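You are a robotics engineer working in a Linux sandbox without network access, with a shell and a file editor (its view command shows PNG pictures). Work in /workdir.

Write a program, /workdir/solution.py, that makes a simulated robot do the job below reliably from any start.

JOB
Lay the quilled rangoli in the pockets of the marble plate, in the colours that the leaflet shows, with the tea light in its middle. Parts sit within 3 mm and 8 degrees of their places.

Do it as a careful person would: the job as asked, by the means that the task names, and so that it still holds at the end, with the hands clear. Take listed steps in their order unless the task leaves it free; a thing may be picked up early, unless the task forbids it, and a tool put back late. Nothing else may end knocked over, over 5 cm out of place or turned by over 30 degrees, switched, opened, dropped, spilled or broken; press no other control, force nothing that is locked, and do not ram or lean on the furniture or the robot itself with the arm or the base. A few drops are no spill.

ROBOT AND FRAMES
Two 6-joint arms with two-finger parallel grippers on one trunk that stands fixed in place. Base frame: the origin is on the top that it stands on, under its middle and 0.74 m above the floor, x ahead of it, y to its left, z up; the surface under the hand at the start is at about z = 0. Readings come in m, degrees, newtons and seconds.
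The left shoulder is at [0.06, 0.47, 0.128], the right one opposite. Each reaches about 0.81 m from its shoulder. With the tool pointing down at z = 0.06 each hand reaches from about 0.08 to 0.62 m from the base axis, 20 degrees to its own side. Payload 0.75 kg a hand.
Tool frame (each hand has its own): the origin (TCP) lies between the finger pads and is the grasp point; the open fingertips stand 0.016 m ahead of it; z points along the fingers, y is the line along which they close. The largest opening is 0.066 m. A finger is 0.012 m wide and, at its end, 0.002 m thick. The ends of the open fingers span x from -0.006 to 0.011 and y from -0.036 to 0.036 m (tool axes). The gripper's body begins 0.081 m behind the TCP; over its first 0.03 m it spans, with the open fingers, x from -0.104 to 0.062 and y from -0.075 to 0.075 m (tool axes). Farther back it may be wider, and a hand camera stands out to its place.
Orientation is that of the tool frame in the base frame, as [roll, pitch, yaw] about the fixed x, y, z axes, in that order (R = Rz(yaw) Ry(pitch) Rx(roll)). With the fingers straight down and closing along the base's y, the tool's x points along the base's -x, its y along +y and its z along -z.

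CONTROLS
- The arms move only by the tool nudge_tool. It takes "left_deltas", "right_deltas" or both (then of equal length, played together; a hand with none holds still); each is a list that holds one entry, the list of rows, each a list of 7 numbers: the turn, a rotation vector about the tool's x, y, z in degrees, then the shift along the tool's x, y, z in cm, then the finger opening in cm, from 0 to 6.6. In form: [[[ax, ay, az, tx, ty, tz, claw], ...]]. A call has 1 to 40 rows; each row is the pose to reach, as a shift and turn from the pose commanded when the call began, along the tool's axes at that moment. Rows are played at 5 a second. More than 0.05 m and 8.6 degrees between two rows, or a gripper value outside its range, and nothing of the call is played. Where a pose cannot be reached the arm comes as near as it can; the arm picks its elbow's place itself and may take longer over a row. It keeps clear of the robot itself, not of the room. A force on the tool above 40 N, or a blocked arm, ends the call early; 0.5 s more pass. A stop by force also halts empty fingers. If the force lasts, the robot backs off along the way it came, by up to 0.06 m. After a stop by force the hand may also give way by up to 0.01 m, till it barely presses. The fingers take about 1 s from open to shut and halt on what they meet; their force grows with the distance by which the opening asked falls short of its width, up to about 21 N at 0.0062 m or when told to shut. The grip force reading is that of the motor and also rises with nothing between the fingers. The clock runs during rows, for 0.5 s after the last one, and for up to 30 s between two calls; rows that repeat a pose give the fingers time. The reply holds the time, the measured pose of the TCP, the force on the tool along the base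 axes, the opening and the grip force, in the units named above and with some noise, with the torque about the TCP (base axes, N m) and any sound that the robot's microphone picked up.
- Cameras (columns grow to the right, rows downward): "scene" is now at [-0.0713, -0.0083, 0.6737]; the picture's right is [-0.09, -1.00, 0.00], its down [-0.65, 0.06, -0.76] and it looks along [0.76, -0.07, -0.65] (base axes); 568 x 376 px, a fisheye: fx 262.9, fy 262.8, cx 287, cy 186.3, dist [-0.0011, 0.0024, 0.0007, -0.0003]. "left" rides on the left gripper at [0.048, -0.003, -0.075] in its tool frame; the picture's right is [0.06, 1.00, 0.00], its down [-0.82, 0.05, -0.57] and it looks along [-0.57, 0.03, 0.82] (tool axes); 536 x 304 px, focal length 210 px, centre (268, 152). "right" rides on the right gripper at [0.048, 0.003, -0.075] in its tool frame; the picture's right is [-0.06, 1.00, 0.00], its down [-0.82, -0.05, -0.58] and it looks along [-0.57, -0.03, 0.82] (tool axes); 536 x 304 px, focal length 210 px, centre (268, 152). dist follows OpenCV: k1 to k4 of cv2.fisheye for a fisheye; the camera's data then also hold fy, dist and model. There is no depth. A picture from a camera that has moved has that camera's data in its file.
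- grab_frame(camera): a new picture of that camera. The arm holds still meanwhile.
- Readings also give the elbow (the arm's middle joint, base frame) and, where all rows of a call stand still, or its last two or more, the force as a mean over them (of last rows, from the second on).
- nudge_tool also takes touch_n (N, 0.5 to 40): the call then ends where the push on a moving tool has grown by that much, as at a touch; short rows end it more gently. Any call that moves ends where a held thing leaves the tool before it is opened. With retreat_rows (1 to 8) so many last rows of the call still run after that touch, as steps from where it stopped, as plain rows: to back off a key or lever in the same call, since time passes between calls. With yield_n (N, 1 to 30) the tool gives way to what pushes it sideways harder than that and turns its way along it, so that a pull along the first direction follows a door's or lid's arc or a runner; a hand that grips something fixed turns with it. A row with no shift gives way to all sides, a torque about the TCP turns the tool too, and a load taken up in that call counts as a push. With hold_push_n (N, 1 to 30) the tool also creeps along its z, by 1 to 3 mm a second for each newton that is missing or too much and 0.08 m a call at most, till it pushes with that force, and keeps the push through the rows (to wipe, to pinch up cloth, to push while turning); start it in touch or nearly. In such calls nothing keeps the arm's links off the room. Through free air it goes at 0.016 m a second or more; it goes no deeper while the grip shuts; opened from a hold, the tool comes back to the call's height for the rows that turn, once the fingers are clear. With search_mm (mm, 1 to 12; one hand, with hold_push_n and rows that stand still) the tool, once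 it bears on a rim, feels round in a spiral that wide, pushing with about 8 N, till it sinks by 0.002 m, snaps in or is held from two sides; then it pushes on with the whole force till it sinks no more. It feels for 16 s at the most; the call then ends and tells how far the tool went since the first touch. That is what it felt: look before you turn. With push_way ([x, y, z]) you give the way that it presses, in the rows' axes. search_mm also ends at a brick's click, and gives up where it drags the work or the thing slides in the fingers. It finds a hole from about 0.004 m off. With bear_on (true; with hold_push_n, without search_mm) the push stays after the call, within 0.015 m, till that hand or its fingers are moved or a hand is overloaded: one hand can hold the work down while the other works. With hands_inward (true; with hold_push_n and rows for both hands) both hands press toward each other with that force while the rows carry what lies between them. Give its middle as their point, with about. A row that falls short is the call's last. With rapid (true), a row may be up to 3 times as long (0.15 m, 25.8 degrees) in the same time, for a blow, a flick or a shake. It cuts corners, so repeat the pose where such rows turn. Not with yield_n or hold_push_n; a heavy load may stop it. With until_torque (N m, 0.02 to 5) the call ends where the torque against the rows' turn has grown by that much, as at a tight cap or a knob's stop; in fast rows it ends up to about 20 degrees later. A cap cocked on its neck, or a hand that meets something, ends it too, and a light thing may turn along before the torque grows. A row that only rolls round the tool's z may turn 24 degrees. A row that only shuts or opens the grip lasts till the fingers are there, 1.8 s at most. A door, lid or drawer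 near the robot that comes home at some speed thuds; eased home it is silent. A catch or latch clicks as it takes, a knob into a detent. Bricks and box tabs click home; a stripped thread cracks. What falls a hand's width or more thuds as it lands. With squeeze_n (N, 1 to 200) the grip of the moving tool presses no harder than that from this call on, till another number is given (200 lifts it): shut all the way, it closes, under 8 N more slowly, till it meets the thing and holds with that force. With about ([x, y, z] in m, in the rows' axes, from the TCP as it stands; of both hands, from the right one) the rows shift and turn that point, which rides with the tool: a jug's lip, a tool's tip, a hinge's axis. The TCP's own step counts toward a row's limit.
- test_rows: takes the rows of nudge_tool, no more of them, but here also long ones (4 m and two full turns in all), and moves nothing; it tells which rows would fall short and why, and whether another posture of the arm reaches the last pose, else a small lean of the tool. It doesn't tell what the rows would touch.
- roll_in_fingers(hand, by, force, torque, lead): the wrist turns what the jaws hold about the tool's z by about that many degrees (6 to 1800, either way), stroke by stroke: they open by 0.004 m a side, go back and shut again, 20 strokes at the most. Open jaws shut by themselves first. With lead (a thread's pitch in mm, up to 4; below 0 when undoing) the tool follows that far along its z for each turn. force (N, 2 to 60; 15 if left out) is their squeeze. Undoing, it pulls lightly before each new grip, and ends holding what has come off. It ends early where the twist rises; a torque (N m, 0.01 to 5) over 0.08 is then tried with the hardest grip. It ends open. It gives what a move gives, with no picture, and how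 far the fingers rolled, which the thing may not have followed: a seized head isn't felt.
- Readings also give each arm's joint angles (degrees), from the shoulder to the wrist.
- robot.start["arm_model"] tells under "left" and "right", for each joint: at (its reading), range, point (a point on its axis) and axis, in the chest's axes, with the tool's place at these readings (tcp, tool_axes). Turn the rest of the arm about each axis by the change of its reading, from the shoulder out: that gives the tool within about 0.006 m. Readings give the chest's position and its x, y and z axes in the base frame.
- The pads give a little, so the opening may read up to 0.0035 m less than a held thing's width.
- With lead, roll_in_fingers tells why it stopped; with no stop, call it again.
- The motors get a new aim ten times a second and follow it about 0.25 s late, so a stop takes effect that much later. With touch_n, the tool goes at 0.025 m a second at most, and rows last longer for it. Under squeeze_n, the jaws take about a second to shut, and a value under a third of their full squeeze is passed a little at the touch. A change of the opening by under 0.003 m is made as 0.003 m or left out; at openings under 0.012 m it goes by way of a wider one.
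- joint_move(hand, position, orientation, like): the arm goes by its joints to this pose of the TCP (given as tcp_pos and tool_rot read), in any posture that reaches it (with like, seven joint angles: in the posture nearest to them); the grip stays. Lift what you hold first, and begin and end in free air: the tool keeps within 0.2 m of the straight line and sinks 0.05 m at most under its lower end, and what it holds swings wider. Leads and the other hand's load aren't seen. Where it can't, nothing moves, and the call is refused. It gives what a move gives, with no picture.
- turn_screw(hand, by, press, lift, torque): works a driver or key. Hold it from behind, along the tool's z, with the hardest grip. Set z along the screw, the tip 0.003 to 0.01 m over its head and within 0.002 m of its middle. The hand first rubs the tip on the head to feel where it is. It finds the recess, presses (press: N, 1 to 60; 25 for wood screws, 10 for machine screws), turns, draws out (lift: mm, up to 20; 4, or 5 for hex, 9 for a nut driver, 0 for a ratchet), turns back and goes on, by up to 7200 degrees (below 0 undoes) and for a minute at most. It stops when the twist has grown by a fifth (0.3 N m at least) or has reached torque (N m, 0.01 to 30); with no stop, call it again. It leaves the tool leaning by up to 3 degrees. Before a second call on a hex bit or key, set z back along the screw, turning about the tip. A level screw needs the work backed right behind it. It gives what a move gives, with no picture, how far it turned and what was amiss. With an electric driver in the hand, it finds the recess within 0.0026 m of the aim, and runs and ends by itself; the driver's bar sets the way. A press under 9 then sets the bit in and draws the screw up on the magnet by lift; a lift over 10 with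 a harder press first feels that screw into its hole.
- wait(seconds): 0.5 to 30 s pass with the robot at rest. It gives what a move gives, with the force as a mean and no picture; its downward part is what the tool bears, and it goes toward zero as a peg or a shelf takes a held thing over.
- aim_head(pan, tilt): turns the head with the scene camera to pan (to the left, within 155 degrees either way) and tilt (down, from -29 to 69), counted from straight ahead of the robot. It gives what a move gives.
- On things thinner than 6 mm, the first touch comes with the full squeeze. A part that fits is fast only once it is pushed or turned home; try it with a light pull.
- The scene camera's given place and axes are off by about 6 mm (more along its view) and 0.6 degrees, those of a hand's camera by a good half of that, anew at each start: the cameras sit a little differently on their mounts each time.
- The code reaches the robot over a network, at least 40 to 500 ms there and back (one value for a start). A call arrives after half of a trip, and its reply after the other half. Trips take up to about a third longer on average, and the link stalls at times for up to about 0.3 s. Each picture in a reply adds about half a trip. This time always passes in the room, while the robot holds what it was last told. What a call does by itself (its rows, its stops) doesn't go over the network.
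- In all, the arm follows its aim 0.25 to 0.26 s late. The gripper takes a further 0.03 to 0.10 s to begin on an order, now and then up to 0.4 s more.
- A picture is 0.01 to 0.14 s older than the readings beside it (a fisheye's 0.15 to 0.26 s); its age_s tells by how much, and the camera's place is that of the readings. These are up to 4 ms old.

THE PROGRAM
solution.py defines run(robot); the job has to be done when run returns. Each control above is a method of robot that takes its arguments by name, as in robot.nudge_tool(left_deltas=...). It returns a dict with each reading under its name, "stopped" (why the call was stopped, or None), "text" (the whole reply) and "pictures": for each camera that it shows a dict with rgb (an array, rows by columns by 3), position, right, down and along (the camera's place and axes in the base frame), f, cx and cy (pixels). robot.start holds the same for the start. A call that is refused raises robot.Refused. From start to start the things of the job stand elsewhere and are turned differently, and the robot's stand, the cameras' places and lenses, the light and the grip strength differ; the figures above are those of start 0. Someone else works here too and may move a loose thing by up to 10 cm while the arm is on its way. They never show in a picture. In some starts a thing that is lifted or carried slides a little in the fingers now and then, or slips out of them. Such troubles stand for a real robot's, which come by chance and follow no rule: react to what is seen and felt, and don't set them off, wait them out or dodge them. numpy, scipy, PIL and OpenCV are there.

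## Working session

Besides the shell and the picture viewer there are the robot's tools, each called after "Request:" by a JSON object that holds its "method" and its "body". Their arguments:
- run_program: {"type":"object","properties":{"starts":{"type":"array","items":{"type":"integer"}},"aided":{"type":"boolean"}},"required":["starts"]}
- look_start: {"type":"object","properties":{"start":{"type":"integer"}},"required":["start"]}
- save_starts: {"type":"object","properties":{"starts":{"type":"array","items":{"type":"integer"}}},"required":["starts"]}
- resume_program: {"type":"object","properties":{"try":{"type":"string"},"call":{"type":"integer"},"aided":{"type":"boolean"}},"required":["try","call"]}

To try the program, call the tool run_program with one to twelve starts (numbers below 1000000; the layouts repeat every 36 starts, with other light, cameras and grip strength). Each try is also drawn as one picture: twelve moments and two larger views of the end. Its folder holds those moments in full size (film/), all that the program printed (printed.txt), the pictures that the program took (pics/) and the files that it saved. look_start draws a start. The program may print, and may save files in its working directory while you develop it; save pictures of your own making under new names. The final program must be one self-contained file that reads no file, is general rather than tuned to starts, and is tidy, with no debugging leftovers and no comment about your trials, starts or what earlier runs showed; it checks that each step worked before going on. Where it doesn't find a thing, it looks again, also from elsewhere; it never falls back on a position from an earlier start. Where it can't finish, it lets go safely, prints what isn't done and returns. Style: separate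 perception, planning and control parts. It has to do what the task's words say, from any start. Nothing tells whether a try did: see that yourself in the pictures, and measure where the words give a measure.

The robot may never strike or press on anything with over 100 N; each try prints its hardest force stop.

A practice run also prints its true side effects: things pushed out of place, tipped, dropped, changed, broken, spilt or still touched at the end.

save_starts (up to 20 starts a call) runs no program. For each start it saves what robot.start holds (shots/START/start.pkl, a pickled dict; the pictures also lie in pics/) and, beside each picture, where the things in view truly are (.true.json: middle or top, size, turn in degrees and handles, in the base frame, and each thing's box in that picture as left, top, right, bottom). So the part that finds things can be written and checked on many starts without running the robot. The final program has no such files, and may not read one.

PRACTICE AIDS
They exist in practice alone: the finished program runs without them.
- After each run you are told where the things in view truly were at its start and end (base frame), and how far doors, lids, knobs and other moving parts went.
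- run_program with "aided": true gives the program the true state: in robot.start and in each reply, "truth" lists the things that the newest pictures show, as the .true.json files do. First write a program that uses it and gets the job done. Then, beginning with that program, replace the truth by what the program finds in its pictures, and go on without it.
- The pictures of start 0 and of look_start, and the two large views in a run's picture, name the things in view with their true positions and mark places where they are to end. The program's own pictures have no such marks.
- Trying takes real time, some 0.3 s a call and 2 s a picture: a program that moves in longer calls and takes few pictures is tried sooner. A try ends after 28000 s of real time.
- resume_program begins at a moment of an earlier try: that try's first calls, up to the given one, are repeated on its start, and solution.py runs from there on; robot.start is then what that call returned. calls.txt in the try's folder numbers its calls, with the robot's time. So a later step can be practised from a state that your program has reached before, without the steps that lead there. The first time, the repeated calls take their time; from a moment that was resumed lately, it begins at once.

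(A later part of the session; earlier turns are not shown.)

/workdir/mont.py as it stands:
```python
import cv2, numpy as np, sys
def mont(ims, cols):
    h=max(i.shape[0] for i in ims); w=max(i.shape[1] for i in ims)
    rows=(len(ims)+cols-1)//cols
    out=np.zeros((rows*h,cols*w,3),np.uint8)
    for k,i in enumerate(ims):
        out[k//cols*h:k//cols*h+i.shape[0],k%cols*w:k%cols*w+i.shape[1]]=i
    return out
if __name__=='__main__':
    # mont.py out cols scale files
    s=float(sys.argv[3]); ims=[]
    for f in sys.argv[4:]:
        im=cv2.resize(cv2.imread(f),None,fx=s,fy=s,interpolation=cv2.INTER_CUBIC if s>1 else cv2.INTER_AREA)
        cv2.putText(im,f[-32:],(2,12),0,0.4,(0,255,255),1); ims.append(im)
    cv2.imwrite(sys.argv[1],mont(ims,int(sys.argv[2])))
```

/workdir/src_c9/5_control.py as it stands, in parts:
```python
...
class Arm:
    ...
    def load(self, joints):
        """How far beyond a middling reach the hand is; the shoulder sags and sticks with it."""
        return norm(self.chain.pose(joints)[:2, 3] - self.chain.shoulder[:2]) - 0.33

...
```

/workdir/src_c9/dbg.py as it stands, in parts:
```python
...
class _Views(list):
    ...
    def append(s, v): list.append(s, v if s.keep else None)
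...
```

View /workdir/v/a.png

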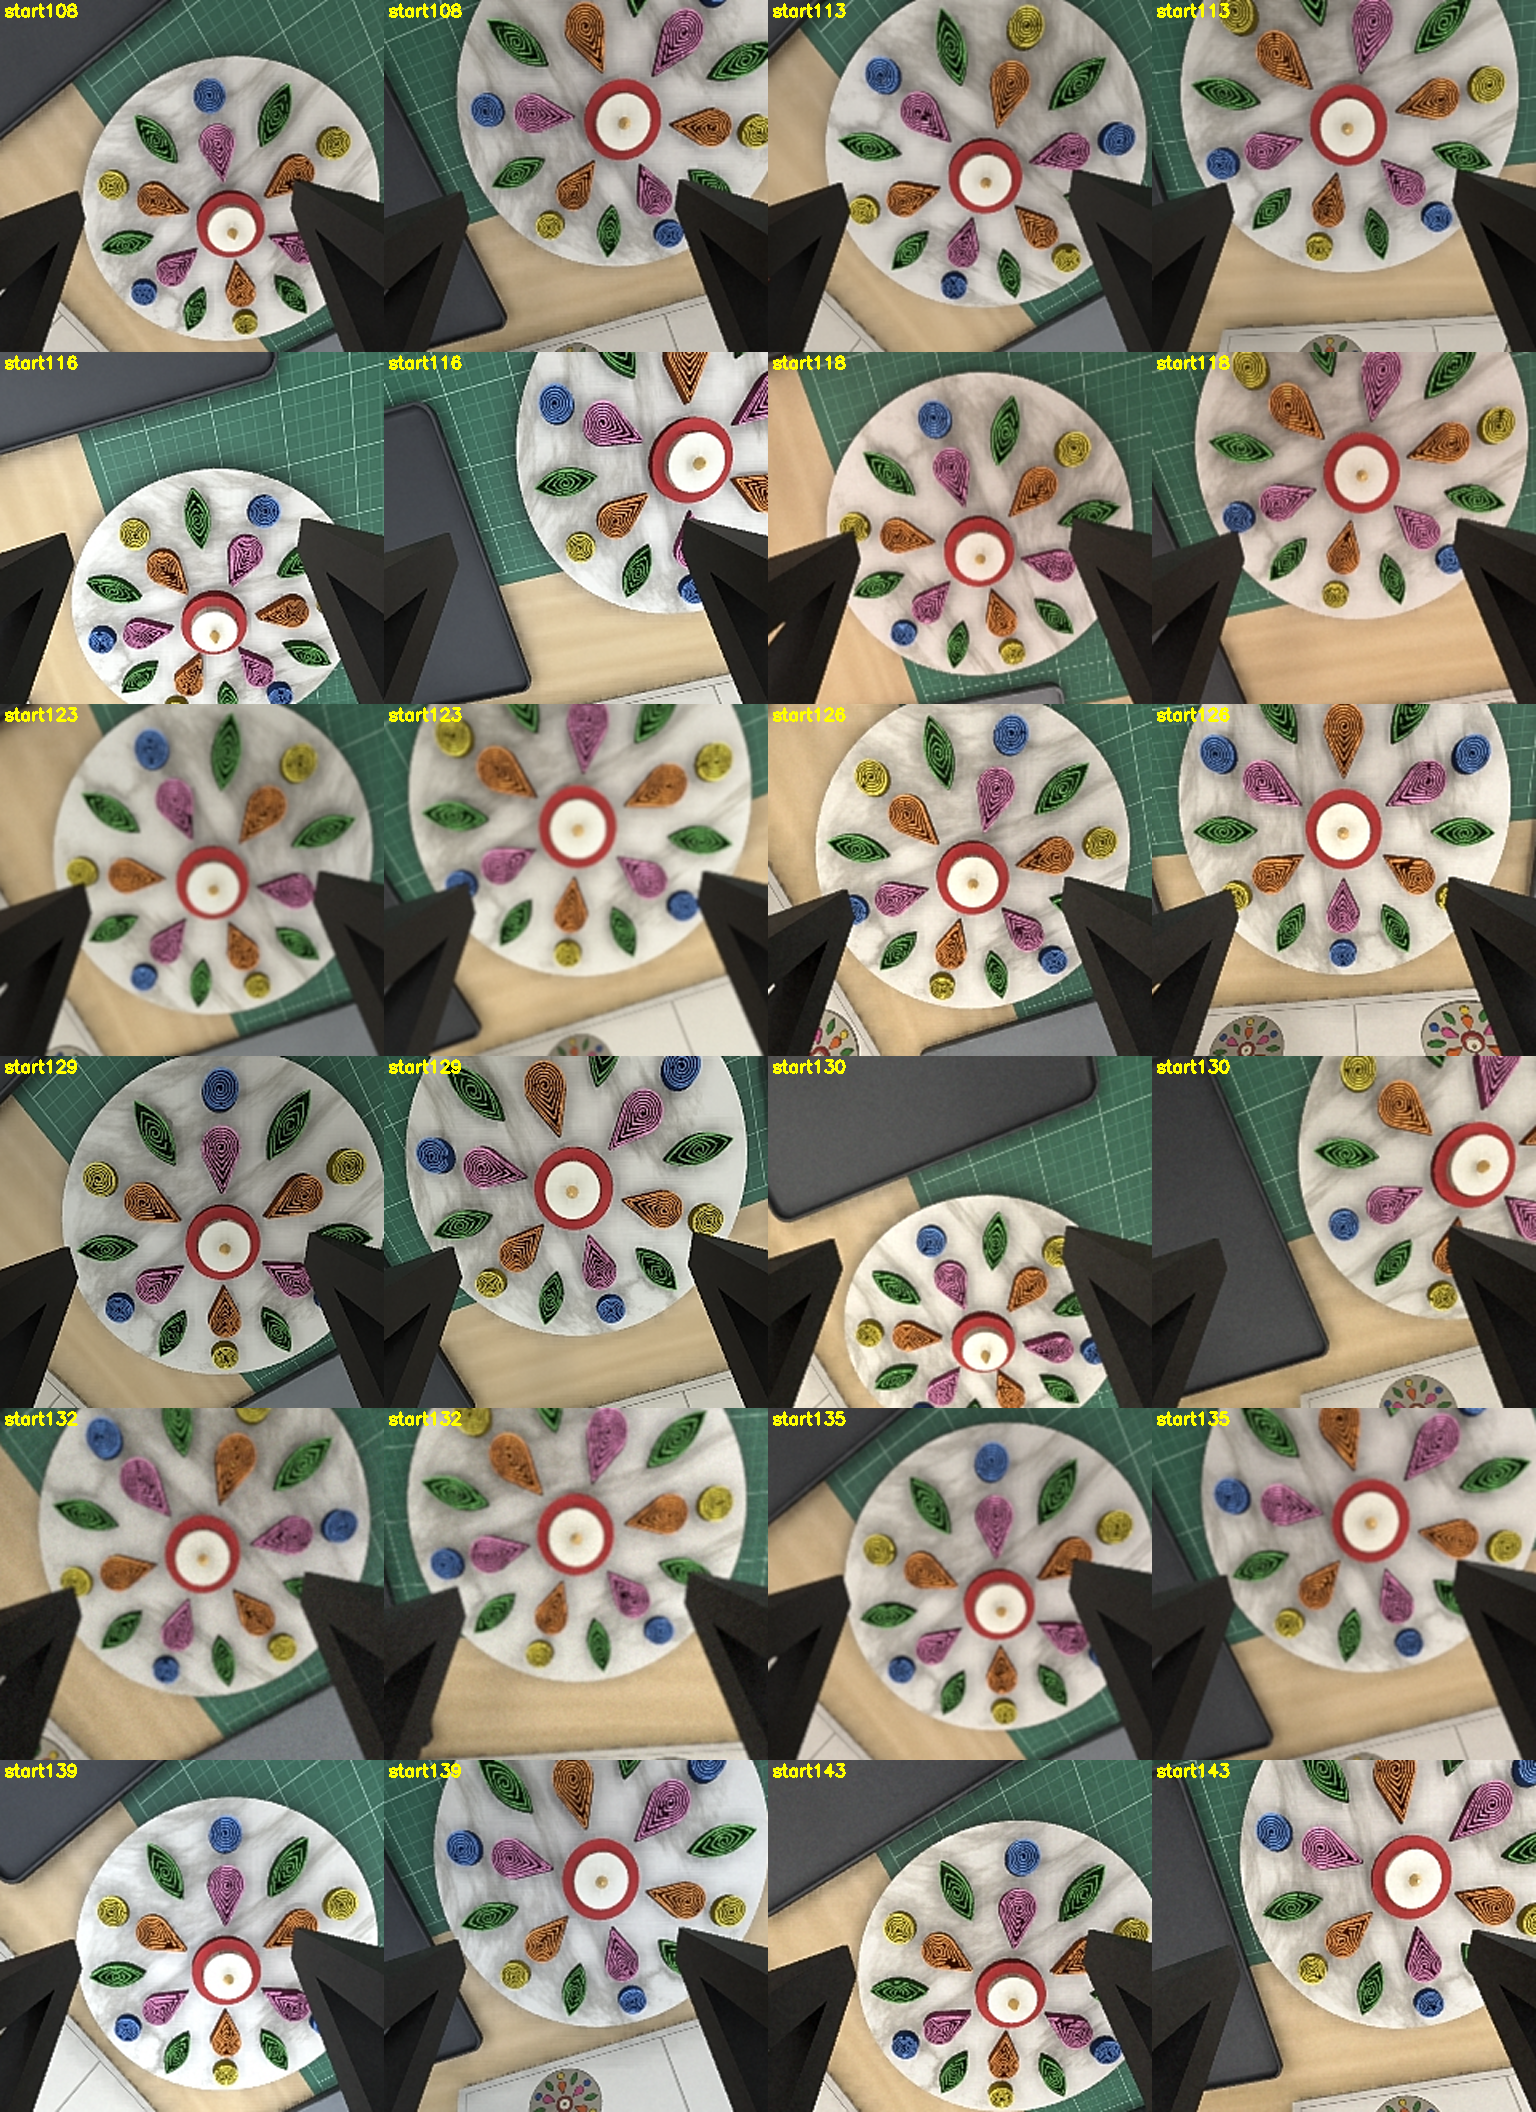

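```bash
cd /workdir && cmp solution.py runs/033_start108/solution.py && echo same; for d in runs/033_*; do echo $d "joint_moves:" $(grep joint_move $d/calls.txt | cut -d' ' -f1 | tr '\n' ' ') "of" $(wc -l < $d/calls.txt) "pics" $(ls $d/pics/*.png | wc -l) "scene" $(ls $d/pics/*scene*.png | wc -l); done
python3 - <<'E'
import numpy as np
D={
108:"337 -6 -83|p 301 40 127|l 408 49 37|c 275 75|p 360 48 67|l 254 29 -22|c 376 87|p 395 2 7|l 326 84 97|c 437 7|p 280 -13 -173|l 265 -61 -143|c 398 -87|p 314 -60 -114|l 348 -96 -83|c 298 -99",
113:"333 -54 -171|p 278 -34 160|l 276 15 -52|c 238 -18|p 323 4 99|l 365 30 -110|c 317 46|p 378 -17 39|l 244 -68 9|c 412 11|p 288 -92 -141|l 301 -139 -111|c 428 -89|p 343 -112 -81|l 390 -124 -51|c 350 -154",
116:"313 55 -94|p 288 108 116|l 320 144 -94|c 415 48|p 346 103 56|l 394 95 26|c 371 138|p 372 50 -4|l 239 106 -34|c 269 146|p 255 60 175|l 388 4 146|c 213 61|p 280 6 -124|l 307 -35 -94|c 257 -29",
118:"281 0 -175|p 228 24 156|l 370 9 6|c 363 58|p 276 59 95|l 229 74 -54|c 271 101|p 329 34 36|l 319 82 67|c 189 42|p 233 -35 -145|l 333 -74 -54|c 198 -58|p 287 -59 -85|l 191 -9 -176|c 291 -101",
123:"347 -54 -178|p 349 -112 -89|l 299 21 -57|c 258 -7|p 344 4 93|l 257 -58 2|c 343 46|p 295 -27 153|l 389 25 62|c 433 0|p 297 -86 -148|l 304 -133 -118|p 396 -23 32|l 394 -131 -57|c 350 -155|p 398 -82 -28",
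126:"323 -50 -96|p 299 4 114|l 333 39 -96|c 424 -60|p 358 -2 55|l 250 3 -35|c 382 33|p 382 -56 -6|l 397 -102 -35|c 281 43|p 348 -103 -66|l 405 -13 24|c 223 -40|p 290 -97 -126|l 241 -87 -155|c 265 -131",
129:"318 -44 -93|p 293 8 117|l 244 6 146|c 273 46|p 350 6 57|l 324 46 -93|c 374 41|p 377 -47 -3|l 399 -4 26|c 419 -49|p 345 -96 -64|l 238 -84 -154|c 218 -37|p 286 -93 -121|l 312 -134 -93|c 262 -129",
130:"369 36 5|p 417 70 36|l 458 45 6|c 451 95|p 422 11 -24|l 317 110 -54|c 360 137|p 316 61 156|l 407 117 -115|c 278 79|p 321 2 -145|l 331 -46 -115|p 374 -22 -85|l 280 28 -176|c 379 -64|p 364 94 95",
132:"299 -57 -172|p 244 -35 158|l 332 27 -112|c 205 -19|p 290 1 99|l 209 -70 9|c 285 43|p 344 -21 39|l 243 13 128|c 378 5|p 353 -79 -22|l 264 -140 -113|c 392 -96|p 307 -116 -82|l 354 -128 -52|c 312 -158",
135:"317 -16 -88|p 376 -14 2|l 314 74 92|c 264 69|p 345 35 62|l 238 26 -27|c 364 74|p 286 34 123|l 393 32 -149|c 419 -12|p 259 -18 -178|l 241 -64 -148|c 216 -20|p 290 -67 -117|l 398 -58 152|c 270 -106",
139:"333 -17 -92|p 392 -19 -1|l 412 26 -152|c 286 72|p 364 33 58|l 337 73 -91|c 387 69|p 305 35 118|l 257 31 148|c 434 -20|p 360 -68 -63|l 329 -106 -92|c 380 -106|p 301 -66 -122|l 254 -58 -152|c 280 -103",
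143:"287 27 -90|p 257 78 120|l 287 117 -88|c 388 28|p 317 77 61|l 209 71 -29|c 337 115|p 346 28 0|l 365 73 -149|c 236 114|p 317 -24 -59|l 289 -63 -89|c 186 25|p 258 -25 -120|l 209 -19 -150|c 237 -62"}
R={'p':(58.5,30),'l':(90,0),'c':(101,30)}
for s,t in D.items():
    h,*P=t.split('|'); x,y,w=map(float,h.split()); e=[];a=[]
    for p in P:
        k,*v=p.split(); v=list(map(float,v)); r,o=R[k]
        A=w+o+np.arange(6)*60
        d=np.hypot(x+r*np.cos(np.radians(A))-v[0],y+r*np.sin(np.radians(A))-v[1]); i=d.argmin(); e.append(d[i])
        if k!='c':
            per=360 if k=='p' else 180; a.append(abs((v[2]-A[i]+per/2)%per-per/2))
    print(s,'max mm %.1f max deg %.0f'%(max(e),max(a)))
E
```

```text
same
runs/033_start108 joint_moves: 2 4 649 of 650 pics 133 scene 3
runs/033_start113 joint_moves: 2 4 520 of 521 pics 111 scene 3
runs/033_start116 joint_moves: 2 4 598 of 599 pics 126 scene 3
runs/033_start118 joint_moves: 2 4 605 of 606 pics 126 scene 3
runs/033_start123 joint_moves: 2 4 570 of 571 pics 127 scene 3
runs/033_start126 joint_moves: 2 4 591 of 592 pics 122 scene 3
runs/033_start129 joint_moves: 2 4 782 of 783 pics 147 scene 4
runs/033_start130 joint_moves: 2 4 535 of 536 pics 111 scene 3
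runs/033_start132 joint_moves: 2 4 593 of 594 pics 136 scene 3
runs/033_start135 joint_moves: 2 4 525 of 526 pics 112 scene 3
runs/033_start139 joint_moves: 2 4 567 of 568 pics 124 scene 3
runs/033_start143 joint_moves: 2 4 564 of 565 pics 121 scene 3
108 max mm 1.3 max deg 1
113 max mm 1.5 max deg 1
116 max mm 1.7 max deg 1
118 max mm 1.4 max deg 2
123 max mm 1.4 max deg 1
126 max mm 1.5 max deg 1
129 max mm 1.9 max deg 2
130 max mm 1.3 max deg 1
132 max mm 1.4 max deg 1
135 max mm 1.6 max deg 1
139 max mm 1.3 max deg 1
143 max mm 2.0 max deg 2
```

View /workdir/runs/033_start129/film.png

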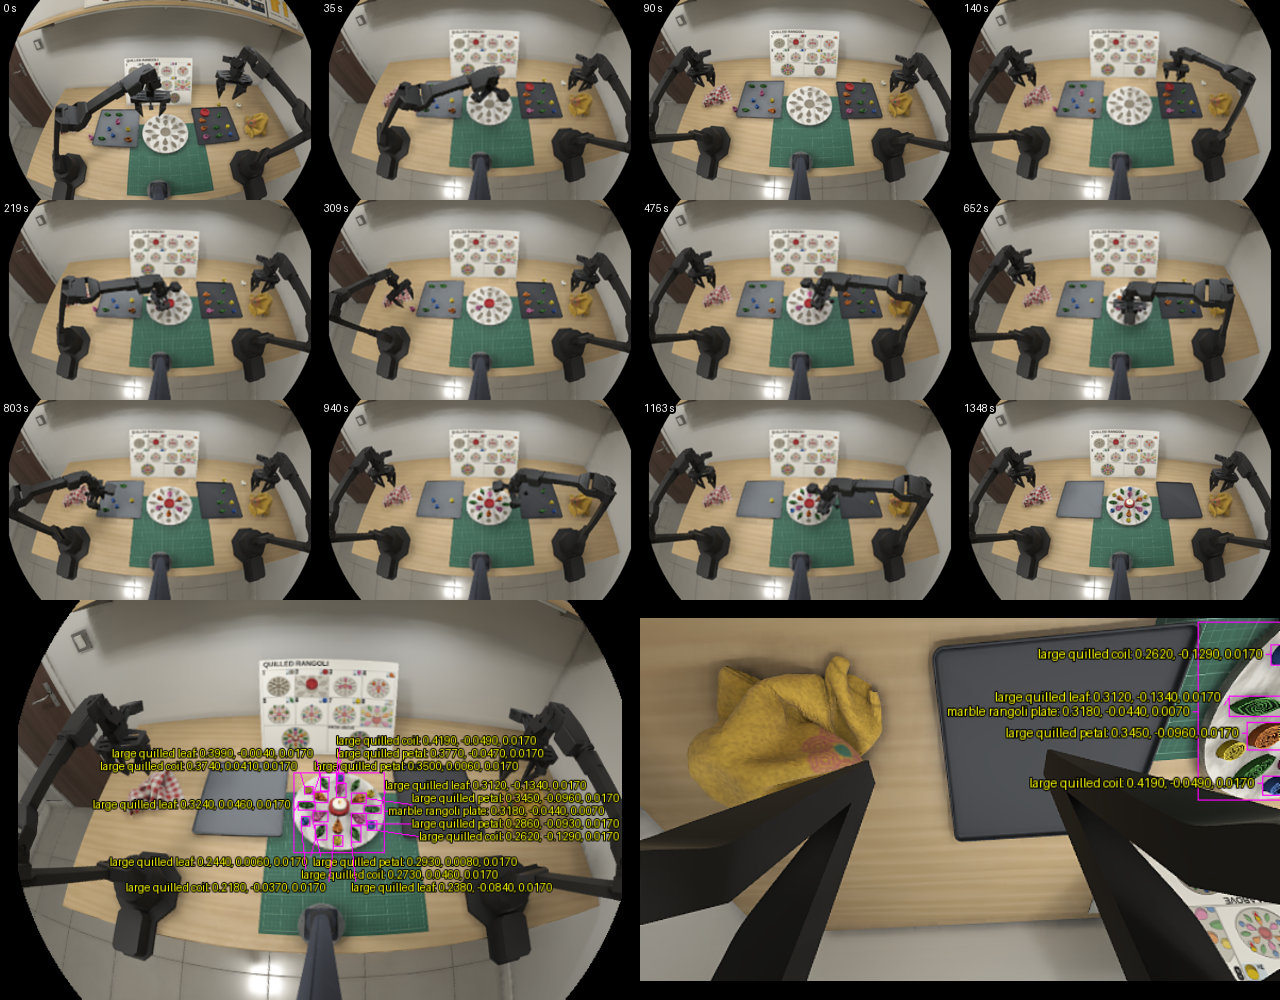

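```bash
cd /workdir && ls runs/033_start129/pics | head -8; cat runs/033_start129/pics/$(ls runs/033_start129/pics | grep 'left.json' | sed -n 12p); echo; python3 - <<'E'
import glob,json,cv2,numpy as np
from mont import mont
P={108:(.337,-.006),113:(.333,-.054),116:(.313,.055),118:(.281,0),123:(.347,-.054),126:(.323,-.05),129:(.318,-.044),130:(.369,.036),132:(.299,-.057),135:(.317,-.016),139:(.333,-.017),143:(.287,.027)}
for s,p in P.items():
    F=sorted(glob.glob(f'runs/033_start{s}/pics/*.png'),key=lambda f:int(f.split('/')[-1].split('_')[0])); out=''
    for f in F:
        if 'scene' in f: out+='S'; continue
        try: d=json.load(open(f[:-3]+'json'))
        except Exception as e: out+='?'; continue
        c=np.array(d['position']); a=np.array(d['along']); dn=np.array(d['down'])
        z=0.82*a-0.57*dn; x=-0.57*a-0.82*dn; tcp=c+0.075*z-0.048*x
        on=np.hypot(*(tcp[:2]-p))<0.15
        out+= '^' if tcp[2]>0.125 else ('P' if on else ('i' if tcp[2]<0.06 else 'h'))
    print(s,out)
E
```

```text
000_left.json
000_left.png
000_right.json
000_right.png
000_scene.json
000_scene.png
009_scene.json
009_scene.png
{"position": [0.2202, 0.2894, 0.2944], "right": [-0.0079, 0.9994, 0.0358], "down": [0.924, -0.0063, 0.3822], "along": [0.3823, 0.0361, -0.9234], "f": 210.2, "cx": 268.0, "cy": 152.0, "age_s": 0.024}
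108 S^^S^^PP^^h^^PP^^^S^^^^^^^^^^hiPPhiPPhiPhiPhiPPhiPPhiPPhiPPhiPPhiPPhihhhhiPPhiPPhhihihiPPhiPPhiPPhhiPPhiPPhiPPPhiPPhiPPhiPPhiPPhiPP^^
113 S^^S^^PP^^^^^PP^^^S^^^^^^^^^^hiPPhiPPhiPPhiPPhiPPhiPPhiPPhiPPhiPPhiPPhiPPhiPPhiPPhiPPhiPPhiPPhiPPhiPPhiPPhiPP^^
116 S^^S^^PP^^^^^PP^^^S^^^^^^^^^^hiPPhiPPhihhh^^^hhhhiPPhiPPhiPPhiPPhiPPhiPPhiPPhiPPhiPPhiPPhiPPhiPPhiPPhiPPhiPPhiPPhiPPhiPPhiPP^^
118 S^^S^^PP^^h^^PP^^hS^^^^^^^^^^hiPPhiPPhiPPhiPhiPPhiPPhiPPhiPPhiPPhiPPhiPPhiPPhiPPhiPPhiPPhiPPhiPPhiPPhiPPhiPPhiPPhhhh^hhhhiPP^^
123 S^^S^^PP^^^^^PP^^^S^^^^^^^^^^hiPPhiPPhhihihiPPhiPPhiPPhiPPhiPPhihhh^^^hhhhiPPhiPPhiPPhiPPhiPPhiPPhiPPhiPPhiPPhiPPhiPPhiPPhiPP^^
126 S^^S^^PP^^^^^PP^^^S^^^^^^^^^^hiPPhhihihhiPPhiPPhiPPhiPPhiPPhiPPhiPPhiPPhiPPhiPPhiPPhiPPhiPPhhiPPhiPPhiPPhiPPhiPPhiPPhiPP^^
129 S^^S^^PP^^^^^PP^^^S^^^^^^^^^^hiPPhiPPhiPPhhihihiPPhiPPPPPSPPPPPPPPPPPPhiPPhiPPhiPPhiPPhiPPhiPPhiPPhiPPhiPPhiPPhiPhiPPhiPPhiPPhiPPhiPPhiPPhiPPhiPP^^
130 S^^S^^PP^^^^^PP^^^S^^^^^^^^^^hiPPhiPPhiPPhiPPhiPPhiPPhiPPhiPPhiPPhiPPhiPPhiPPhiPPhiPPhiPPhiPPhiPPhiPPhiPPhiPP^^
132 S^^S^^PP^^^^^PP^^^S^^^^^^^^^^hiPPhiPPhiPPhiPPhiPPhihhh^hhhhiPPhiPPhiPPhhiPPhihihhiPPhiPPhhiPPhihihihhhhiPPhiPPhiPPhiPPhiPPhiPPhiPPhiPP^^
135 S^^S^^PP^^h^^PP^^^S^^^^^^^^^^hiPPhiPPhiPPhhiPPhiPPhiPPhiPPhiPPhiPPhiPPhiPPhiPPhiPPhiPPhiPPhiPPhiPPhiPPhiPPhiPP^^
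139 S^^S^^PP^^^^^PP^^^S^^^^^^^^^^hiPPhiPPhiPPhiPPhiPPhihhh^hhhhiPPhiPPhiPPhiPPhiPPhiPPhiPPhiPPhiPPhiPPhiPPhiPPhiPPhiPPhiPPhiPP^^
143 S^^S^^PP^^^^^PP^^^S^^^^^^^^^^hiPPhihhh^hhhhiPPhiPPhiPPhiPPhiPPhiPPhiPPhiPPhiPPhhiPPhiPPhiPPhiPPhiPPhiPPhiPPhiPPhiPPhiPP^^
```

```bash
cd /workdir && python3 - <<'E'
import glob,cv2,numpy as np
from mont import mont
def tiles(s,idx):
    F=sorted(glob.glob(f'runs/033_start{s}/pics/*.png'),key=lambda f:int(f.split('/')[-1].split('_')[0])); o=[]
    for i in idx:
        f=F[i]
        if 'scene' in f: continue
        im=cv2.imread(f)[10:230,148:388]; im=cv2.resize(im,None,fx=1.25,fy=1.25,interpolation=cv2.INTER_CUBIC); cv2.putText(im,f"{s} {f.split('/')[-1][:-4]}",(4,16),0,.5,(0,255,255),2); o.append(im)
    return o
ims=tiles(129,range(50,71))+tiles(129,[112,116,117])+tiles(108,[39,42,45,46,110,111])+tiles(118,[43,46,47])
cv2.imwrite('v/a.png',mont(ims,6))
E
```

```text
(no output)
```

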